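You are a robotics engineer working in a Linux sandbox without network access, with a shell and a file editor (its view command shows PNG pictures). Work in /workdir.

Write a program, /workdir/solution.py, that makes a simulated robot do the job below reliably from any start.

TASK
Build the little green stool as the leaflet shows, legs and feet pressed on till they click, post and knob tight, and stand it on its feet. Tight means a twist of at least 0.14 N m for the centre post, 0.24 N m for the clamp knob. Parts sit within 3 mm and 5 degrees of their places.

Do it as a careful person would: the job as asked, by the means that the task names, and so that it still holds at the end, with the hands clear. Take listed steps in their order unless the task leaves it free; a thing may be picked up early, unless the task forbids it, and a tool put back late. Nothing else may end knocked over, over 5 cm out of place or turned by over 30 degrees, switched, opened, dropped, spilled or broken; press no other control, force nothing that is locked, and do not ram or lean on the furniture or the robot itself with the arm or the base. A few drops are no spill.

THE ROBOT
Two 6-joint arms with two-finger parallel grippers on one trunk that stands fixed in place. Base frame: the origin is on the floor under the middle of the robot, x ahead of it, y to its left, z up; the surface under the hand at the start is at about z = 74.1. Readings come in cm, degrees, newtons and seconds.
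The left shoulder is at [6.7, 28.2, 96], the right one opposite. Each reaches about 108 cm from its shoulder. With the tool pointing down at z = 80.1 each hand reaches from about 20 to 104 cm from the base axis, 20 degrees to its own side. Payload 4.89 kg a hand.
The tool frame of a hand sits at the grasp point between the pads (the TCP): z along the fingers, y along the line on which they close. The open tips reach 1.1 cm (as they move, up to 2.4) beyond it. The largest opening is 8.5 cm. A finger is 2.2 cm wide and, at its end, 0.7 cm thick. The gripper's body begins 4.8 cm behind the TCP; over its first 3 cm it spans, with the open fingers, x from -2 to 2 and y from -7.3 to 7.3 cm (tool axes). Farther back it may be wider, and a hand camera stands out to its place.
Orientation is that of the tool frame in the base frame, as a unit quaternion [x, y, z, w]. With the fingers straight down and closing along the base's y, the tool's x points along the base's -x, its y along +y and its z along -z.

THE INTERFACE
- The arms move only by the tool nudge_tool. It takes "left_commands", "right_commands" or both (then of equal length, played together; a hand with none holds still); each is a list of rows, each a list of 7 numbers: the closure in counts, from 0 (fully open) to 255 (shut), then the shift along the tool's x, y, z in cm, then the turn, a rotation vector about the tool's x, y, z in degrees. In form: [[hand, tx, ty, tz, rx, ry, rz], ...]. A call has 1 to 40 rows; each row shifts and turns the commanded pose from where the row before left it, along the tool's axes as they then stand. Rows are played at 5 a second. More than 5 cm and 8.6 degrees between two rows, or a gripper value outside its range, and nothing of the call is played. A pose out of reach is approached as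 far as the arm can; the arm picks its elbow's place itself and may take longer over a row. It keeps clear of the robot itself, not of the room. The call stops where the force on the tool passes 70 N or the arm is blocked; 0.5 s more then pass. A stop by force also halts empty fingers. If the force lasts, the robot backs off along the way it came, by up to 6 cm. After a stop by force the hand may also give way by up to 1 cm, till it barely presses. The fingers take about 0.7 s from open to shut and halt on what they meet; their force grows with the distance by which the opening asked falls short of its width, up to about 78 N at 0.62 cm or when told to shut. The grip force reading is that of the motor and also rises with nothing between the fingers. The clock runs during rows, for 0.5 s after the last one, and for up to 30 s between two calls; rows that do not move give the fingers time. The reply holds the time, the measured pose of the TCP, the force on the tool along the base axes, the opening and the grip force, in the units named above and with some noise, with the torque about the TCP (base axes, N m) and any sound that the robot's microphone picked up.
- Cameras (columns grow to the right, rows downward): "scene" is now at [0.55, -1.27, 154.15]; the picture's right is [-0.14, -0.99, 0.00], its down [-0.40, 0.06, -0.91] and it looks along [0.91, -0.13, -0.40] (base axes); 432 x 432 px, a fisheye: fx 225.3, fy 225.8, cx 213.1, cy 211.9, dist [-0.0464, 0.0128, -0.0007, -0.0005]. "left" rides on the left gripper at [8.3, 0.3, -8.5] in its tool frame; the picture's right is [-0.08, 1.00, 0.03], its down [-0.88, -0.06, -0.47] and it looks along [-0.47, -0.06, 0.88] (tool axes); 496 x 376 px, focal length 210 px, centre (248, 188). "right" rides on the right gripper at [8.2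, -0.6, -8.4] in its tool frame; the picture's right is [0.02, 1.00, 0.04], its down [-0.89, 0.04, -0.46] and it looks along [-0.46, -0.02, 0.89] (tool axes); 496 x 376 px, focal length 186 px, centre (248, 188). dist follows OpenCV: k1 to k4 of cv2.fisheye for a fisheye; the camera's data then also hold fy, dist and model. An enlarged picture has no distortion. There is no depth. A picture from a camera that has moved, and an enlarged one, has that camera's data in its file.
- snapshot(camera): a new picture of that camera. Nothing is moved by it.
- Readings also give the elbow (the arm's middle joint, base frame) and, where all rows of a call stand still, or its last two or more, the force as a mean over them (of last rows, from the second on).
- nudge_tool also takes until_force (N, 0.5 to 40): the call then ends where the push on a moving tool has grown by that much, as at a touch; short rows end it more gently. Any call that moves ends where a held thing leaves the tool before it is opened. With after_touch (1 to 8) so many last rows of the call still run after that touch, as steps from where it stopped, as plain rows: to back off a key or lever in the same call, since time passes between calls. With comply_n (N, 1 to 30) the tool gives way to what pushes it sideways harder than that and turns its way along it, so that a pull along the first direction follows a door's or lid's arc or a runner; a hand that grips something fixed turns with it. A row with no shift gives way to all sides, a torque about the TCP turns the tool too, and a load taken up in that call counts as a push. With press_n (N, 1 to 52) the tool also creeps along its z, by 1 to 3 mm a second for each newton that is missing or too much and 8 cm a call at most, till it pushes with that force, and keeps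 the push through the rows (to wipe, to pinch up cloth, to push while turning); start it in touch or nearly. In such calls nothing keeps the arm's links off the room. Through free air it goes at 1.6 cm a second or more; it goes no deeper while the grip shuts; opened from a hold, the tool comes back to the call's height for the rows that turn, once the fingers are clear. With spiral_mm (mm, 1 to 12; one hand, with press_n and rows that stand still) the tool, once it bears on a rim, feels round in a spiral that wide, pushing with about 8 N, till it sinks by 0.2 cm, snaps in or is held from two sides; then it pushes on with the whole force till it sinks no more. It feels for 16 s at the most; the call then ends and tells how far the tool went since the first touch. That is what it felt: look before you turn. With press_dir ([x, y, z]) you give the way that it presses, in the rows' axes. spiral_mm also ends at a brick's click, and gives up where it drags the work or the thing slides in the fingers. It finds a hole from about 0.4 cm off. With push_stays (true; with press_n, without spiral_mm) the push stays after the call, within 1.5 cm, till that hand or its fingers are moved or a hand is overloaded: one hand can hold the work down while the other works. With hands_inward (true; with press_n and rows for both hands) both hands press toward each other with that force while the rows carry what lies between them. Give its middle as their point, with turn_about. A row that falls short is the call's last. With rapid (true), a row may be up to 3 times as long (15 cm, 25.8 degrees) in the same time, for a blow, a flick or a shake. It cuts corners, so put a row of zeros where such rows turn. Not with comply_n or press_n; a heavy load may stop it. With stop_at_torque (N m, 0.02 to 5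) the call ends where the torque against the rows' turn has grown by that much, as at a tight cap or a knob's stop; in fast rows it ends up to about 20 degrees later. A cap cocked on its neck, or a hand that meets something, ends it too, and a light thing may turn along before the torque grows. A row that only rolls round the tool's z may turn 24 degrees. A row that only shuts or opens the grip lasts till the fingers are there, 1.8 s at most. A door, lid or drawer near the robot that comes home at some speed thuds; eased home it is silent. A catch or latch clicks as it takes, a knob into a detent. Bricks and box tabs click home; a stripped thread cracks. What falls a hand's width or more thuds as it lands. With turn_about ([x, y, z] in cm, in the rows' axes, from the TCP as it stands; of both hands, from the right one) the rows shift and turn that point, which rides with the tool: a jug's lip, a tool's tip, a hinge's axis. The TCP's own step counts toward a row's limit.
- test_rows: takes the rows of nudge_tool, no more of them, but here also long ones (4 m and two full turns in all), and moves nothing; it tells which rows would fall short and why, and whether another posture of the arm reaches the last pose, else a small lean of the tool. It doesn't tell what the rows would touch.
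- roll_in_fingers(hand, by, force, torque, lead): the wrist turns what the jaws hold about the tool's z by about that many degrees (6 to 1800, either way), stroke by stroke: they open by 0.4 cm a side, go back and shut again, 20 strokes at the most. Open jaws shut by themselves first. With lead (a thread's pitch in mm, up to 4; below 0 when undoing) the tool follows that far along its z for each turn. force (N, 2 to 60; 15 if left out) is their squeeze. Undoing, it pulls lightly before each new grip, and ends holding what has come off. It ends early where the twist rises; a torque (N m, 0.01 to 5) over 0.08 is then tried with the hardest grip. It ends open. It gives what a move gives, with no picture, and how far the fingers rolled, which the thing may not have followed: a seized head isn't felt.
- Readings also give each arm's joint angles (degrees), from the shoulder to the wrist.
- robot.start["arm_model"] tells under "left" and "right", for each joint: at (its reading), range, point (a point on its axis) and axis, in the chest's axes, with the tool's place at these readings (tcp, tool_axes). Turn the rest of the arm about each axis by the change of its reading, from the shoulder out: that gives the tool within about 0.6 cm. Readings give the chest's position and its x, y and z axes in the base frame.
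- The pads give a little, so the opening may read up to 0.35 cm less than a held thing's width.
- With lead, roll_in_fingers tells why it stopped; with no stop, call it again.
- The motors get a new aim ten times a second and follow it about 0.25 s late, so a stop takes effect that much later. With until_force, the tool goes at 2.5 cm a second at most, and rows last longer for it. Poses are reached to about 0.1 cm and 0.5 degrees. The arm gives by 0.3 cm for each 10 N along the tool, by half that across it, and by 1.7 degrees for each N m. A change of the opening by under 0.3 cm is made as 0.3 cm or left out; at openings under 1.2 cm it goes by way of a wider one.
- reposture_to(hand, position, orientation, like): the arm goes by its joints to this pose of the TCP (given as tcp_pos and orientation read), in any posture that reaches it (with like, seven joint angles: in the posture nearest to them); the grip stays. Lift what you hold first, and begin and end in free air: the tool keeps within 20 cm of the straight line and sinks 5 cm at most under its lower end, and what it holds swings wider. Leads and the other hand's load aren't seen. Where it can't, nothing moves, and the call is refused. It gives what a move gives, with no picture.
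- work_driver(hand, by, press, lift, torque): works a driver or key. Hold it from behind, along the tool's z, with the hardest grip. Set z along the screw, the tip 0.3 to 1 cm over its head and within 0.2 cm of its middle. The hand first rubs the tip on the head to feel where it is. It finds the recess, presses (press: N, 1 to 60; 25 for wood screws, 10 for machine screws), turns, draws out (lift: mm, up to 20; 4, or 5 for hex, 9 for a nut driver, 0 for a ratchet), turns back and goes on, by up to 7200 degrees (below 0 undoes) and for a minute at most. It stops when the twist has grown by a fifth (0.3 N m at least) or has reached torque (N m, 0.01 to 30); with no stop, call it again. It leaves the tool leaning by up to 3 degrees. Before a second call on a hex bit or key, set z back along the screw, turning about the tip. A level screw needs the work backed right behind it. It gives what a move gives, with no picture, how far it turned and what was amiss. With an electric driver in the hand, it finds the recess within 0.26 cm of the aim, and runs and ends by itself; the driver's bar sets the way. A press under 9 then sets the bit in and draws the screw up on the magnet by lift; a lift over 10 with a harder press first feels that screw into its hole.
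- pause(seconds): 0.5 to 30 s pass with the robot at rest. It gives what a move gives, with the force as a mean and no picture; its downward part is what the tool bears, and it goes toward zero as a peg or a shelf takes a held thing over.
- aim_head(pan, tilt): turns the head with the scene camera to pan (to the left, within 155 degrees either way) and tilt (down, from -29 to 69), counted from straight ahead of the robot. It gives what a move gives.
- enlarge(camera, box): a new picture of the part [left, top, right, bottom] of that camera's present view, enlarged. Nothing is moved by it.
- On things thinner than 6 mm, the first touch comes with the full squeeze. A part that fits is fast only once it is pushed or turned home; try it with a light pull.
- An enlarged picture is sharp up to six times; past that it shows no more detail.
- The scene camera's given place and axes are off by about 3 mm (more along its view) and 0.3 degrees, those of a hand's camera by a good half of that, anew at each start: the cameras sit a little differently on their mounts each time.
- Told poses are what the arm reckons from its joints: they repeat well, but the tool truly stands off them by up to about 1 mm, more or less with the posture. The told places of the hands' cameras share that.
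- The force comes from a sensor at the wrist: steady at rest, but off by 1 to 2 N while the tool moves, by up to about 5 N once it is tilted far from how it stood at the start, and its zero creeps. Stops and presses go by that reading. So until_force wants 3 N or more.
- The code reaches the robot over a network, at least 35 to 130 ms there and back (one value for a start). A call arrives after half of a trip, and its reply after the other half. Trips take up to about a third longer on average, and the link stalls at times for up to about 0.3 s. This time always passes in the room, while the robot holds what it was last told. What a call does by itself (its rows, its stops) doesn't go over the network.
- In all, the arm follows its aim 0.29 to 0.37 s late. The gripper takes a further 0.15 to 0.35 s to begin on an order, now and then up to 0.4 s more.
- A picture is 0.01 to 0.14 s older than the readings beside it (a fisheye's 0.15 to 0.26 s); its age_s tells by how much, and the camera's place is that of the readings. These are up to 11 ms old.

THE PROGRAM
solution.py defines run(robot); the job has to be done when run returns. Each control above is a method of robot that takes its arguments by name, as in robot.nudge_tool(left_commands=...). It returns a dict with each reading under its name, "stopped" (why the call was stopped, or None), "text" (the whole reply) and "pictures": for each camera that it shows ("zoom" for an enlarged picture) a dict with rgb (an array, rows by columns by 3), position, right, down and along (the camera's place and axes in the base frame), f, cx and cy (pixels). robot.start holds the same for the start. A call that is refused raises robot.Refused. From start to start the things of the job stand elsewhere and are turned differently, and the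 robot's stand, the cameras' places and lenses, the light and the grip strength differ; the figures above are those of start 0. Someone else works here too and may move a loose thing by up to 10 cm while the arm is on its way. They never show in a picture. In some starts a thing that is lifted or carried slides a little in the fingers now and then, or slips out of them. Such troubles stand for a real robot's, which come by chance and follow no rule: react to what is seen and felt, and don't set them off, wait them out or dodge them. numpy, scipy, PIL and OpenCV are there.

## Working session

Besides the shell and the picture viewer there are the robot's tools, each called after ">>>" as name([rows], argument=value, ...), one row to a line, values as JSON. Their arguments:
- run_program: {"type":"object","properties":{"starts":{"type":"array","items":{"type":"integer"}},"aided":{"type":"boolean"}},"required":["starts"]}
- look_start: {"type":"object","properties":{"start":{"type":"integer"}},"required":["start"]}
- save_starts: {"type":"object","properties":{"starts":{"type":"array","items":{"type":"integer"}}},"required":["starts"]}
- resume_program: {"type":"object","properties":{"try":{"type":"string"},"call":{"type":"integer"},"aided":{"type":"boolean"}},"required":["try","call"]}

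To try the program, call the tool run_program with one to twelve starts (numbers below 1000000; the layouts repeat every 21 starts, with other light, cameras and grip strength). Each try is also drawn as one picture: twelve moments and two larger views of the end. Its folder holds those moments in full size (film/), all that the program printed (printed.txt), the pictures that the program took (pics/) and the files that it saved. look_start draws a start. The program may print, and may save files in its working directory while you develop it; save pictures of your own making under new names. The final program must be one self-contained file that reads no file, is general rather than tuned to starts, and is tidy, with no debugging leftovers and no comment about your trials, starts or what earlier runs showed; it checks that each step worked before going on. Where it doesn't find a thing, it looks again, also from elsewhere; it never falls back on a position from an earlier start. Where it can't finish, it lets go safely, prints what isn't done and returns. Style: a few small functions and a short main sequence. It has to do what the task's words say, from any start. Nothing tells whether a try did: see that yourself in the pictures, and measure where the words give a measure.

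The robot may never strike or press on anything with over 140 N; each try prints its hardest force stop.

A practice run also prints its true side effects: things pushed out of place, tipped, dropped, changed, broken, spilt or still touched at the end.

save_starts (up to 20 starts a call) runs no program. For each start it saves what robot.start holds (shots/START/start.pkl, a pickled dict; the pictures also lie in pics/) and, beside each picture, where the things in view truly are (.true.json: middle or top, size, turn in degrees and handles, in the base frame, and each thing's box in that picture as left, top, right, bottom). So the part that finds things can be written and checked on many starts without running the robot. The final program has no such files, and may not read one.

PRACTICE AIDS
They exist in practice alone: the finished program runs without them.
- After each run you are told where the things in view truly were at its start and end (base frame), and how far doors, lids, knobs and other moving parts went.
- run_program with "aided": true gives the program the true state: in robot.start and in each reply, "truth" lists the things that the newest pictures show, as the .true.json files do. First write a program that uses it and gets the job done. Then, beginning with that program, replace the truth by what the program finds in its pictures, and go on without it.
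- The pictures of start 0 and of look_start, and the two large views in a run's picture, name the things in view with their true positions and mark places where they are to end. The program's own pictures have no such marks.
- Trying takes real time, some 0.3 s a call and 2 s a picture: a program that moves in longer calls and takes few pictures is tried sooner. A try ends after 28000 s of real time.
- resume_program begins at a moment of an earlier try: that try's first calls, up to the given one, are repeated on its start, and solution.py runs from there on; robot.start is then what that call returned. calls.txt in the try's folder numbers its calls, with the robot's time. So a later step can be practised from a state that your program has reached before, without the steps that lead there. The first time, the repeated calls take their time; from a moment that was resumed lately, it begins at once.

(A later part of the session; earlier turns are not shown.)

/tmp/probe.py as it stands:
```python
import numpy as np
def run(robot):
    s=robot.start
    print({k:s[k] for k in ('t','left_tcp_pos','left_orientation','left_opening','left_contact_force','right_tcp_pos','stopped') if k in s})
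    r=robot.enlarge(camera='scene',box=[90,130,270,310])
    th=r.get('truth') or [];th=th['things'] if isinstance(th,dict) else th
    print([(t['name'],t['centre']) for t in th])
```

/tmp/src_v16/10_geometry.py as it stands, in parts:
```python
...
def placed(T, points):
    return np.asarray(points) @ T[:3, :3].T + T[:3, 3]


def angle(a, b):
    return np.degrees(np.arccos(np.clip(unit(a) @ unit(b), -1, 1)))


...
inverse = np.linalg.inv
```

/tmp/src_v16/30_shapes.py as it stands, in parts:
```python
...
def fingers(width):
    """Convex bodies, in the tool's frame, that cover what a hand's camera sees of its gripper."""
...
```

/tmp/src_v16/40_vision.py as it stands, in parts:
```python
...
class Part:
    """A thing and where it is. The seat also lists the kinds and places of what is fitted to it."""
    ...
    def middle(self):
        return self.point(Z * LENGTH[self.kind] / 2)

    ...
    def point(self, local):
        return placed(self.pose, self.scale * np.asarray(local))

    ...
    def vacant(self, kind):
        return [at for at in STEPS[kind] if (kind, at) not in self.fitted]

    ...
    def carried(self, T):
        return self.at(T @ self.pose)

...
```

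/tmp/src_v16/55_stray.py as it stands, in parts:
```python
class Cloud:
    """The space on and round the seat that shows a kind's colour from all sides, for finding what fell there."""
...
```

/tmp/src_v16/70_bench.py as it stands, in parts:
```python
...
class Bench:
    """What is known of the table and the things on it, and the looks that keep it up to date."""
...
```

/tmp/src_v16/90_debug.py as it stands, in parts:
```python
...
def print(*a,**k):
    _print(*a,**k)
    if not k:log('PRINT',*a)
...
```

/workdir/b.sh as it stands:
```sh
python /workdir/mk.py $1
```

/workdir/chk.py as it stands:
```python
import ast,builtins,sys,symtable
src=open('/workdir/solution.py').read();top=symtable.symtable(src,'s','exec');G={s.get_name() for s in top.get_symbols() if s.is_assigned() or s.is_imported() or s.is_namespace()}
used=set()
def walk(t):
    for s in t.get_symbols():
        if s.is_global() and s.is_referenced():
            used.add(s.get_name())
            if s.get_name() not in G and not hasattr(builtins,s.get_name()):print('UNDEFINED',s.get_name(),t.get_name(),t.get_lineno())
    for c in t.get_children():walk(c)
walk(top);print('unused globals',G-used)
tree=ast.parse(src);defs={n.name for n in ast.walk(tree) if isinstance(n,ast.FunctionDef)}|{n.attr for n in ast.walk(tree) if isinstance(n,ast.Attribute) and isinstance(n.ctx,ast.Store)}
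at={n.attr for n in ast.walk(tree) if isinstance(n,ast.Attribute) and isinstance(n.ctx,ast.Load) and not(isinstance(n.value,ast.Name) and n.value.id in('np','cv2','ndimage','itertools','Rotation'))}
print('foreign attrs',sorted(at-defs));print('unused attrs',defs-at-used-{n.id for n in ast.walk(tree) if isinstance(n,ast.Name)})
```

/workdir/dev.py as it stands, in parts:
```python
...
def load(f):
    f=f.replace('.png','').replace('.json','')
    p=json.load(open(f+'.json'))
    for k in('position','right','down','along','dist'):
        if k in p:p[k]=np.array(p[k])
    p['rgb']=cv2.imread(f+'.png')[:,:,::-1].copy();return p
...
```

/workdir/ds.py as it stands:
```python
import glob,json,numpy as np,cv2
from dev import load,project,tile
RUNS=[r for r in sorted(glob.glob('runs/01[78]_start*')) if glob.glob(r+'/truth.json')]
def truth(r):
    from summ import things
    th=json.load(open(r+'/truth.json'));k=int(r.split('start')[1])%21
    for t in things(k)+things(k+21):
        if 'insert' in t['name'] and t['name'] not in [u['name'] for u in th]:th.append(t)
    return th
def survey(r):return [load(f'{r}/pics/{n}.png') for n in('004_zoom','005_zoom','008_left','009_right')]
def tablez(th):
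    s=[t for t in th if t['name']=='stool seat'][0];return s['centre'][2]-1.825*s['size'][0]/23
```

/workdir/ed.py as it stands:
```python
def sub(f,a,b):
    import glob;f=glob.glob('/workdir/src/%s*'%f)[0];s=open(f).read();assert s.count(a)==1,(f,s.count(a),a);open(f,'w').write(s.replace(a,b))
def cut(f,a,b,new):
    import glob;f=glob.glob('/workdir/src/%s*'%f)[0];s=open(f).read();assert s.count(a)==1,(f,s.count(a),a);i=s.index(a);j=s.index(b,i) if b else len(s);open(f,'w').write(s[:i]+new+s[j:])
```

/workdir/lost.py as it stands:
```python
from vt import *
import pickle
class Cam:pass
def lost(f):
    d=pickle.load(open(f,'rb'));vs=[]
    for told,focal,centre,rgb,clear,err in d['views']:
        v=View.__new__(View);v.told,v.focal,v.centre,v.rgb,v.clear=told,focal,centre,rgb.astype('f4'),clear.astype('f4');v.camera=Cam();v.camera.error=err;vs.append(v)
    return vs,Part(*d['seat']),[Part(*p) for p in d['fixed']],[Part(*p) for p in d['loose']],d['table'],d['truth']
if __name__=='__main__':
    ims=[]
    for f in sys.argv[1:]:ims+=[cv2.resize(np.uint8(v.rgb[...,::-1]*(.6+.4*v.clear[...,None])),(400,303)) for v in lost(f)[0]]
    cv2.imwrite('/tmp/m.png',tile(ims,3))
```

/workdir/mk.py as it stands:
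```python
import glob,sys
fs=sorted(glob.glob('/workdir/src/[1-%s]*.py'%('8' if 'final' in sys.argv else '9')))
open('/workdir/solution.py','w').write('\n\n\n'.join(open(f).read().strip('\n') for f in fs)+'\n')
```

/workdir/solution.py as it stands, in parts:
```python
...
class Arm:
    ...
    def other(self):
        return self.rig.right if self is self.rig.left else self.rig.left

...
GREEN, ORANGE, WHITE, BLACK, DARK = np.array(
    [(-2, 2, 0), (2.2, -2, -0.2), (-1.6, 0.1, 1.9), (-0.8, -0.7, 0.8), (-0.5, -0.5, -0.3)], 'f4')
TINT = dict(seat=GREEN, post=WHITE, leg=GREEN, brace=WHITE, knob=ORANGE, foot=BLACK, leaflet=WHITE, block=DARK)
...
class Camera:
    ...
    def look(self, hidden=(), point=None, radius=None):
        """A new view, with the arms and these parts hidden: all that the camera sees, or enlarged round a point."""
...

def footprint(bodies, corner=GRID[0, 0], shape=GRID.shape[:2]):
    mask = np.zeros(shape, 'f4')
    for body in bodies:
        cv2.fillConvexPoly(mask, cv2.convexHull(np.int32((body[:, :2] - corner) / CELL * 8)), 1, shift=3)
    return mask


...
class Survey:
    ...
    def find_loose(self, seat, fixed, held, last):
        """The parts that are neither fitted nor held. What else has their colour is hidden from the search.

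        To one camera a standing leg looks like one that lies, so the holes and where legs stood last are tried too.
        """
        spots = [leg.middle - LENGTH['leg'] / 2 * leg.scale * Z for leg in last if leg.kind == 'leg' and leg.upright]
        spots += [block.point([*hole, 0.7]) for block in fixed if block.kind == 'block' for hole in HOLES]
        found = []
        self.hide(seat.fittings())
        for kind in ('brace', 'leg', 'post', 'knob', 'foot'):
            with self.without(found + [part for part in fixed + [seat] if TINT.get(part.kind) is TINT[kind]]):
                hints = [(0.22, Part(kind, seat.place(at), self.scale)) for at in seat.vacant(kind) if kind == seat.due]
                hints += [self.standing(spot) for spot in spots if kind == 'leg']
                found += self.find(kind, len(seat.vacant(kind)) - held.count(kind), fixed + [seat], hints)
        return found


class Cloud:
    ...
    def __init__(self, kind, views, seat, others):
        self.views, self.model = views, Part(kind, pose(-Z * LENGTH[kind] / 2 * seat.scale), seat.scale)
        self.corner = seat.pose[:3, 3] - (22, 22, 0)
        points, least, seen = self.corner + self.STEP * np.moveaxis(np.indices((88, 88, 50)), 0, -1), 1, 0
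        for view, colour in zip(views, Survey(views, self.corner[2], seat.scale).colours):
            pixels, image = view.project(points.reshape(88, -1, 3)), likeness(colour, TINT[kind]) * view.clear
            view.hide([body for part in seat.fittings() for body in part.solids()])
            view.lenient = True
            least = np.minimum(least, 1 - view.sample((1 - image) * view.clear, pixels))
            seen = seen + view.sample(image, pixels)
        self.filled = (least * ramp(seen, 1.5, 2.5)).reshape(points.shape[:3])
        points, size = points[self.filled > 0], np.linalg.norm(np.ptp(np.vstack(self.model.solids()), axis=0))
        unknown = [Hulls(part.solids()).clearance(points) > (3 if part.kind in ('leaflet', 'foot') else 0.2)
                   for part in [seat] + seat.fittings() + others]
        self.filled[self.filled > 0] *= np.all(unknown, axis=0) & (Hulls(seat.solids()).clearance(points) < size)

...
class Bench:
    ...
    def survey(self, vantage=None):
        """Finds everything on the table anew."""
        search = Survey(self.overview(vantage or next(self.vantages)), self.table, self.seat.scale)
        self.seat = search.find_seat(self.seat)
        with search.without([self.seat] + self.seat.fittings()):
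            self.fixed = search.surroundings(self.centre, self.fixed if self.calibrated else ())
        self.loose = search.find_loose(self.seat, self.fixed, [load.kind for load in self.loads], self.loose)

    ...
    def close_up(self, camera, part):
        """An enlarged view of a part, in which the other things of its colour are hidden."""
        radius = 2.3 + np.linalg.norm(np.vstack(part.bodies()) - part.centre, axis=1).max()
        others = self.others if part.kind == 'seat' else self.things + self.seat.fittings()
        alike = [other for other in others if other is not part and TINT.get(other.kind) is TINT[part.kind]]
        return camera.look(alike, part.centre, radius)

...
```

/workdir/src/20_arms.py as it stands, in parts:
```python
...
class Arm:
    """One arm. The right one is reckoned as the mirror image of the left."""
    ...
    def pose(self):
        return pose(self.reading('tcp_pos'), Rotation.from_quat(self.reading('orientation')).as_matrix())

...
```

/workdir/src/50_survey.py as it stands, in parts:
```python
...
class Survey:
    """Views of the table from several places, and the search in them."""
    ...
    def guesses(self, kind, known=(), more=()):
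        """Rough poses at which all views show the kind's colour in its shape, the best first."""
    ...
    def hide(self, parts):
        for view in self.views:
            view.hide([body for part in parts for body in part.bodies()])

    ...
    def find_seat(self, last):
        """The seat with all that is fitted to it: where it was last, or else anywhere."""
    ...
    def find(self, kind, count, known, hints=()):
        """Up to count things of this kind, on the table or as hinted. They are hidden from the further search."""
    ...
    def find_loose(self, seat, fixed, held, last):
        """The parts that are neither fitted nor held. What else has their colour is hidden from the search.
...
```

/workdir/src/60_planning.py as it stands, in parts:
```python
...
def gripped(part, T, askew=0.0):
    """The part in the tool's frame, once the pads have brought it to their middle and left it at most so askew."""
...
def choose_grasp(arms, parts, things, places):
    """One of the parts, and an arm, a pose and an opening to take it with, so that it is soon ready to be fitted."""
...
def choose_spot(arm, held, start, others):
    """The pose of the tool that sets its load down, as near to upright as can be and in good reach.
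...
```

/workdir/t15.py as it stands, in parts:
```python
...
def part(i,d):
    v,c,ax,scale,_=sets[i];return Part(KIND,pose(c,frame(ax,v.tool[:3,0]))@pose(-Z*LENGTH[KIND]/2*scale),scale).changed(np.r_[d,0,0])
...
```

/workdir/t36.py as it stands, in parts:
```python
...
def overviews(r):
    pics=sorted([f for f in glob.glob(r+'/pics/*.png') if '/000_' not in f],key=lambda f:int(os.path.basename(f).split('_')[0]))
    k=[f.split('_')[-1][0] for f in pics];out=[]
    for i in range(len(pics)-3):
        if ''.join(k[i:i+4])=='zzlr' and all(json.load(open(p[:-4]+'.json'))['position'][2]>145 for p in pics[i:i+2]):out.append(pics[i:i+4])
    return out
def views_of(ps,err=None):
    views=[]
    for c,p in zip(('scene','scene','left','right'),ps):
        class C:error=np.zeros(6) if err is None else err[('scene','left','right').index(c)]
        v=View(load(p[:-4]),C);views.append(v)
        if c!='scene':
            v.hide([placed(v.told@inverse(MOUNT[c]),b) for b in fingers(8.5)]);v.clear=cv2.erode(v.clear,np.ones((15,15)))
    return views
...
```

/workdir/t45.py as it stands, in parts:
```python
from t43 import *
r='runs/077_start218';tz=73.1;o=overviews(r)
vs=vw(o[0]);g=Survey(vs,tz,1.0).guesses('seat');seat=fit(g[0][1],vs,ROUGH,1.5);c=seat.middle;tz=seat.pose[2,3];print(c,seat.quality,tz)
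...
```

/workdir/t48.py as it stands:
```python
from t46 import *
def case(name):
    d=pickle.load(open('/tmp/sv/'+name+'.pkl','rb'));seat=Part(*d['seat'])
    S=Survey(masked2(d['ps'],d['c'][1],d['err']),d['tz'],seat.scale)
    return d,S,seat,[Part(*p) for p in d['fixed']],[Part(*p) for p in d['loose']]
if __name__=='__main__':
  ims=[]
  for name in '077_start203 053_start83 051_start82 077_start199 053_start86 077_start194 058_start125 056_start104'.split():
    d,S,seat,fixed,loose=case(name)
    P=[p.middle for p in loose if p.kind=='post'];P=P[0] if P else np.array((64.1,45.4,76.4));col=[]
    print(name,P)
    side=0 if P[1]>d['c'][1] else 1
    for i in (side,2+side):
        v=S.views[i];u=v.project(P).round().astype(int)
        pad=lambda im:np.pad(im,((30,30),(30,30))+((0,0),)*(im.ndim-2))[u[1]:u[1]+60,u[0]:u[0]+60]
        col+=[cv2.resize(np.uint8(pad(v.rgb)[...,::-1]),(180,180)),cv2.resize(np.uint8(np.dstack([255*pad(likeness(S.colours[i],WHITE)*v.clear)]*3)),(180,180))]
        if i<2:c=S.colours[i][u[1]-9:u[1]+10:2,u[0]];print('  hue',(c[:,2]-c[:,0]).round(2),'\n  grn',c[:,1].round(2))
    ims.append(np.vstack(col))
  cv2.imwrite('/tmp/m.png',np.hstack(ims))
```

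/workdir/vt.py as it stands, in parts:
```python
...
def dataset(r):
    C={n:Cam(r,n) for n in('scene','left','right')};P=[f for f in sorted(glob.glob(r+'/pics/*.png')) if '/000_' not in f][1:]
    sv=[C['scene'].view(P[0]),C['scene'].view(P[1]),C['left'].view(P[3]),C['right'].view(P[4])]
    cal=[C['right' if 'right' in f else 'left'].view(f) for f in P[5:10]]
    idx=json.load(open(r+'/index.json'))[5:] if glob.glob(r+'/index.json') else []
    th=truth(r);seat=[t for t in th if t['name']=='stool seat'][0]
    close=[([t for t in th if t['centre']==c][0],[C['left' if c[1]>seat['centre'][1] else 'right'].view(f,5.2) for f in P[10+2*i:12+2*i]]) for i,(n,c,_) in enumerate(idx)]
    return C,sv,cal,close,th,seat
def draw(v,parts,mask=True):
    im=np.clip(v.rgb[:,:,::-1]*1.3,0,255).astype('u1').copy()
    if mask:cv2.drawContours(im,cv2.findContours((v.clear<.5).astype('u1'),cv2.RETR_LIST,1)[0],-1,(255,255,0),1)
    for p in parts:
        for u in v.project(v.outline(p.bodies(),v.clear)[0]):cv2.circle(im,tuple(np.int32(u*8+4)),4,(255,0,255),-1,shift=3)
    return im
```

```bash
cd /workdir && cat runs/077_start203/pics/087_zoom.json; echo; cat t25.py; cat > t54.py <<'E'
from t48 import *
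import vt
def cloud_case(name,k,van):
    r='runs/'+name;d,S,seat,fixed,loose=case(name);o=overviews(r)
    pics=sorted(glob.glob(r+'/pics/*.png'));i=pics.index(o[k][3])
    S=Survey(views_of(o[k]),d['tz'],1.0);seat=S.find_seat(seat);L=S.find_loose(seat,fixed,[],loose)
    print(seat.middle,[(p.kind,p.middle.round(0).tolist(),round(float(p.quality),2)) for p in L if p.kind in('post','brace')])
    vs=vw(pics[i+1:i+7])
    for v,c in zip(vs,['left']*2+['right']*3):
        v.hide([placed(v.told@inverse(MOUNT[c]),b) for b in fingers(8.5)]);v.clear=cv2.erode(v.clear,np.ones((15,15)))
    return vs,seat,fixed,L
if __name__=='__main__':
  ims=[]
  for name,k in(('077_start203',3),('077_start203',4),('077_start218',3),('077_start218',6),('077_start218',10)):
    vs,seat,fixed,L=cloud_case(name,k,1)
    plain=[p for p in L if p.quality>.22 and p.kind!='post']
    c=Cloud('post',vs,seat,fixed+plain);p=c.find()
    print(name,k,p and (p.middle,p.axis,p.quality,max(s for s,_ in c.guesses())))
    if p:ims.append(np.hstack([cv2.resize(draw(v,[p]),(260,220)) for v in vs]))
  cv2.imwrite('/tmp/m.png',np.vstack(ims))
E
python t54.py
```

```text
{"position": [66.73, -4.98, 104.3], "right": [-0.9281, 0.3723, -0.0086], "down": [0.3183, 0.8051, 0.5005], "along": [0.1932, 0.4618, -0.8657], "f": 269.9, "cx": 245.9, "cy": 190.7, "age_s": 0.047}
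from lost import *
import re,os
seen=set()
for f in sorted(glob.glob('runs/0[4-9]*/lost*.pkl'),reverse=True):
    d=os.path.dirname(f);n=int(f[-8:-4]);L=open(d+'/log.txt').read().split('\n')
    i=[k for k,l in enumerate(L) if l.startswith('  #%d '%n)][0];old=L[i+1]
    vs,seat,fixed,_,table,_=lost(f)
    key=(d,seat.due,old[:16])
    if key in seen:continue
    seen.add(key)
    r=Cloud(seat.due,vs,seat,fixed).find()
    print(d[5:],n,seat.due,re.sub(' +',' ',old)[6:40],old[-5:],'->',r and (r.middle,round(r.quality,2),hemmed_in(r,seat)),flush=True)
    if len(seen)>24:break
[72.86  8.3  76.7 ] [('brace', [86.0, -23.0, 78.0], 0.32), ('post', [65.0, 46.0, 78.0], 0.23)]
077_start203 3 None
[72.85  8.13 76.71] [('brace', [86.0, -23.0, 78.0], 0.32), ('post', [65.0, 45.0, 77.0], 0.34)]
077_start203 4 None
[79.13 -5.35 74.45] [('brace', [95.0, -26.0, 75.0], 0.4)]
077_start218 3 (array([ 96.73, -22.67,  73.94]), array([ 0.32,  0.95, -0.01]), np.float64(0.6040457554720158), np.float64(0.5153090148660122))
[79.2  -5.3  74.45] [('brace', [84.0, -50.0, 75.0], 0.26)]
077_start218 6 (array([97.92, 12.16, 82.68]), array([ 0.76,  0.36, -0.54]), np.float64(0.38109439840230547), np.float64(0.17300946673844012))
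[79.18 -5.28 74.45] [('brace', [84.0, -50.0, 75.0], 0.27)]
077_start218 10 None
```

View /tmp/m.png

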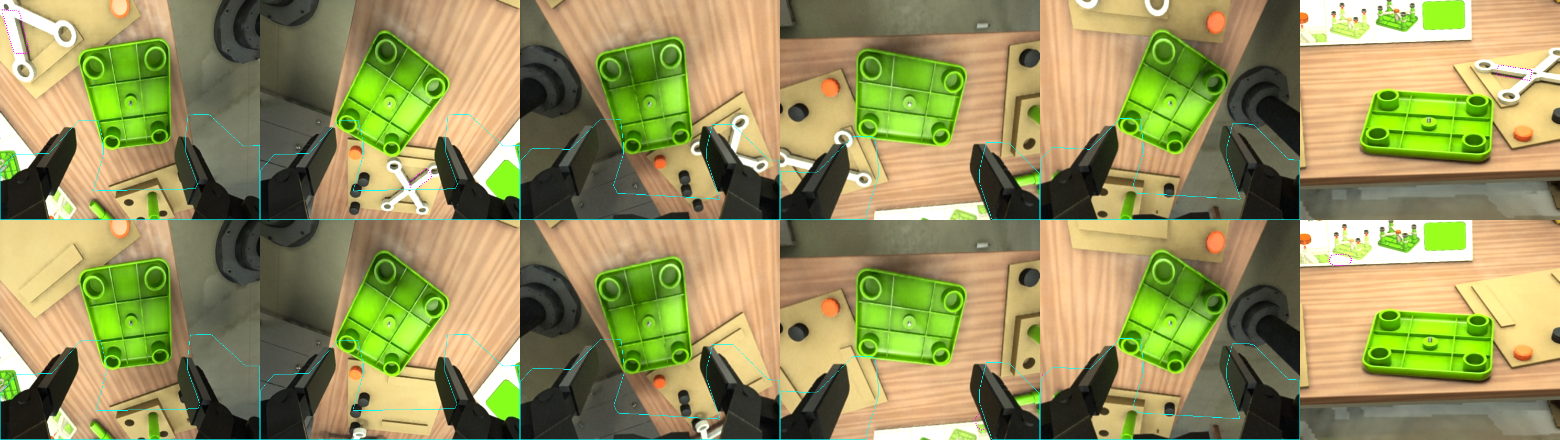

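```bash
cd /workdir && OMP_NUM_THREADS=1 timeout 500 python t25.py > /tmp/t25_old.txt; cp /tmp/probe.py solution.py; python - <<'E'
from ed import *
sub('55','''        for view, colour in zip(views, Survey(views, self.corner[2], seat.scale).colours):
''','''        survey = Survey(views, self.corner[2], seat.scale)
        survey.hide(alike(others, kind))
        for view, colour in zip(views, survey.colours):
''')
sub('50','''def footprint(bodies,''','''def alike(parts, kind):
    return [part for part in parts if TINT.get(part.kind) is TINT[kind]]


def footprint(bodies,''')
sub('50','''found + [part for part in fixed + [seat] if TINT.get(part.kind) is TINT[kind]])''','''found + alike(fixed + [seat], kind))''')
sub('70','''        alike = [other for other in others if other is not part and TINT.get(other.kind) is TINT[part.kind]]
        return camera.look(alike, part.centre, radius)''','''        return camera.look([other for other in alike(others, part.kind) if other is not part], part.centre, radius)''')
sub('30','(2.2, -2, -0.2)','(2.5, -2.3, -0.2)')
E
(OMP_NUM_THREADS=1 python t54.py 2>&1 | grep ^077) & OMP_NUM_THREADS=1 timeout 500 python t25.py > /tmp/t25_new.txt; wait; wc -l /tmp/t25_new.txt; diff /tmp/t25_old.txt /tmp/t25_new.txt | sed 's/np.float64//;s/array//' | cut -c1-170
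```

```text
077_start203 3 None
077_start203 4 None
077_start218 3 None
077_start218 6 None
077_start218 10 None
25 /tmp/t25_new.txt
9c9
< 053_start87 209 post post [105.98 -29.56 74.91] ax[ 0.1 q0.53 -> (([79.77, -0.72, 74.9 ]), (0.6), np.True_)
---
> 053_start87 209 post post [105.98 -29.56 74.91] ax[ 0.1 q0.53 -> (([79.77, -0.71, 74.89]), (0.6), np.True_)
15,17c15,17
< 051_start75 301 post post [ 88.39 -24.44 74.7 ] ax[-0.6 q0.45 -> (([ 85.05, -23.41,  77.75]), (0.44), np.False_)
< 051_start75 272 post post [ 87.61 -25.02 73.28] ax[-0.5 q0.45 -> (([ 87.6 , -25.02,  73.29]), (0.45), np.False_)
< 051_start75 159 post post [ 84.31 -23.27 77.78] ax[-0.7 q0.41 -> (([ 84.31, -23.27,  77.78]), (0.41), np.False_)
---
> 051_start75 301 post post [ 88.39 -24.44 74.7 ] ax[-0.6 q0.45 -> (([ 87.61, -24.38,  74.42]), (0.45), np.False_)
> 051_start75 272 post post [ 87.61 -25.02 73.28] ax[-0.5 q0.45 -> (([ 87.12, -24.65,  75.21]), (0.47), np.False_)
> 051_start75 159 post post [ 84.31 -23.27 77.78] ax[-0.7 q0.41 -> (([ 84.3 , -23.28,  77.79]), (0.41), np.False_)
```

>>> resume_program(try="077_start203", call=87)

```text
start 203: the program ran to its end; ended at 160 s after 1 calls; force stops 0; side effects: none; picture: runs/082_start203/film.png
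truly, at the start (base frame, cm): stool seat middle [87.5, 9.3, 76.2], turned -126.0 degrees; cross brace middle [86.7, -23.4, 76.2], turned 94.0 degrees; centre post middle [64.1, 44.4, 76.4], turned 180.0 degrees; stool leg middle [74.2, 27.8, 76.2], turned -156.0 degrees; stool leg middle [83.0, 51.4, 82.1], turned -48.0 degrees; stool leg middle [99.1, 41.1, 75.9], turned -42.0 degrees; stool leg middle [91.7, 54.2, 75.9], turned 117.0 degrees; clamp knob middle [74.5, -8.7, 76.1], turned 56.0 degrees; rubber foot middle [74.3, -28.5, 76.3], turned 5.0 degrees; rubber foot middle [73.8, -20.7, 76.3], turned -113.0 degrees; rubber foot middle [72.9, -14.4, 76.3], turned -162.0 degrees; rubber foot middle [67.3, 30.3, 76.2], turned 93.0 degrees; stool leg insert middle [77.7, 40.5, 75.9], turned -81.0 degrees
truly, at the end (base frame, cm): stool seat middle [72.0, 7.8, 76.2], turned -90.0 degrees; cross brace middle [86.7, -23.4, 76.2], turned 94.0 degrees; centre post middle [64.1, 44.4, 76.4], turned 180.0 degrees; stool leg middle [74.2, 27.8, 76.2], turned -156.0 degrees; stool leg middle [83.0, 51.4, 82.1], turned -48.0 degrees; stool leg middle [99.1, 41.1, 75.9], turned -42.0 degrees; stool leg middle [91.7, 54.2, 75.9], turned 117.0 degrees; clamp knob middle [74.5, -8.7, 76.1], turned 56.0 degrees; rubber foot middle [74.3, -28.5, 76.3], turned 5.0 degrees; rubber foot middle [73.8, -20.7, 76.3], turned -113.0 degrees; rubber foot middle [72.9, -14.4, 76.3], turned -162.0 degrees; rubber foot middle [67.3, 30.3, 76.2], turned 93.0 degrees; stool brace insert middle [83.4, -19.1, 75.1], turned -94.0 degrees; stool leaflet middle [114.1, 11.4, 87.7], turned -84.0 degrees
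truly, parts that move: desk fan vanes turns from 0 (shut) to 180 (open) degrees: 0 at the start, 0 to 0 on the way, 0 at the end; desk fan speed dial turns from 0 (shut) to 120 (open) degrees: 0 at the start, 0 to 0 on the way, 0 at the end
{'t': 160.4, 'left_tcp_pos': [48.07, 32.88, 120.13], 'left_orientation': [-0.003, 1.0, 0.0, -0.002], 'left_opening': 8.35, 'left_contact_force': [-0.4, 0.0, -0.1], 'right_tcp_pos': [86.01, -13.4, 83.13], 'stopped': None}
[]
```

```bash
cd /workdir && sh b.sh final && cat > t55.py <<'E'
# seat shift plans over the cached surveys
from t46 import *
class R:pass
def bench_of(f):
    d=pickle.load(open(f,'rb'));rig=R();rig.left,rig.right=rig.arms=Arm(rig,'left',1),Arm(rig,'right',-1)
    rig.state={a.name+k:v for a in rig.arms for k,v in (('_tcp_pos',a.rest[:3,3]),('_orientation',[0,1,0,0]))}
    b=Bench.__new__(Bench);b.rig,b.arms=rig,rig.arms;b.seat,b.fixed,b.loose,b.table=Part(*d['seat']),[Part(*p) for p in d['fixed']],[Part(*p) for p in d['loose']],d['tz']
    return b
def one(f):
    b=bench_of(f);rem=lambda s:max(np.hypot(*(s.point(at)-b.rig.right.base)[:2]) for at in s.vacant('foot'))
    out=[]
    for shift in ((0,0,0),(7,0,0)):
        b.seat=b.seat.carried(pose(shift))
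        if rem(b.seat)<=86:out.append('-');continue
        try:
            seat,arm,T,_=choose_grasp(b.arms,[b.seat],b.things,());goal=choose_spot(arm,gripped(seat,T),T,b.others)
            out.append('%s %.0f>%.0f tilt%.0f'%(arm.name[0],rem(seat),rem(seat.carried(goal@inverse(T))),angle(T[:3,2],-Z)))
        except Failed as e:out.append('FAIL %.0f %s'%(rem(b.seat),e))
    return f[17:-4],out
if __name__=='__main__':
    cv2.setNumThreads(1)
    with mp.Pool(2) as p:
        for n,o in p.imap(one,sorted(glob.glob('/tmp/sv/07[3-7]*'))):print(n,*o,sep=' | ',end=';  ')
E
OMP_NUM_THREADS=1 timeout 570 python t55.py
```

```text
161 | l 109>92 tilt0 | l 115>91 tilt0;  163 | r 95>84 tilt0 | r 102>84 tilt0;  164 | r 87>82 tilt0 | r 94>82 tilt0;  165 | r 98>87 tilt0 | r 105>87 tilt0;  166 | r 100>90 tilt0 | r 106>90 tilt0;  167 | r 98>84 tilt0 | r 104>84 tilt0;  168 | r 87>84 tilt0 | r 93>84 tilt0;  169 | r 92>83 tilt0 | r 98>83 tilt0;  170 | r 97>84 tilt0 | r 103>84 tilt0;  171 | r 96>95 tilt0 | r 102>95 tilt0;  173 | l 97>85 tilt0 | l 103>85 tilt0;  174 | r 93>84 tilt0 | r 100>84 tilt0;  175 | r 99>85 tilt0 | r 106>85 tilt0;  176 | l 102>91 tilt0 | l 108>91 tilt0;  177 | r 87>85 tilt0 | r 94>85 tilt0;  179 | r 95>84 tilt0 | r 101>84 tilt0;  180 | r 100>88 tilt0 | r 107>88 tilt0;  181 | r 99>86 tilt0 | r 106>86 tilt0;  182 | l 107>93 tilt0 | l 113>92 tilt0;  183 | r 93>82 tilt0 | r 99>82 tilt0;  184 | r 95>85 tilt0 | r 102>85 tilt0;  185 | r 87>83 tilt0 | r 94>83 tilt0;  186 | r 99>89 tilt0 | r 105>89 tilt0;  187 | r 100>91 tilt0 | r 107>91 tilt0;  188 | r 99>84 tilt0 | r 105>84 tilt0;  189 | r 87>84 tilt0 | r 93>84 tilt0;  190 | r 92>84 tilt0 | r 98>84 tilt0;  191 | r 97>84 tilt0 | r 103>84 tilt0;  192 | r 96>94 tilt0 | r 103>95 tilt0;  195 | r 94>86 tilt0 | r 100>86 tilt0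;  197 | l 101>90 tilt0 | l 108>90 tilt0;  201 | r 100>88 tilt0 | r 106>88 tilt0;  216 | r 94>86 tilt0 | r 100>86 tilt0;  193 | r 100>87 tilt0 | l 106>88 tilt0;  194 | l 97>87 tilt0 | l 103>87 tilt0;  196 | r 99>84 tilt0 | r 106>84 tilt0;  199 | - | r 92>79 tilt0;  200 | r 94>89 tilt0 | r 100>89 tilt0;  202 | r 99>86 tilt0 | r 106>86 tilt0;  203 | l 107>92 tilt0 | l 113>92 tilt0;  204 | r 93>82 tilt0 | r 99>82 tilt0;  205 | r 96>84 tilt0 | r 102>84 tilt0;  218 | l 102>91 tilt0 | l 108>91 tilt0;  237 | r 94>84 tilt0 | r 100>84 tilt0;  
```

```bash
cd /workdir && cp -r src /tmp/src_v17 && awk 'length>120' src/[1-8]*.py; python chk.py | head -1; sh b.sh
```

```text
unused globals {'run'}
```

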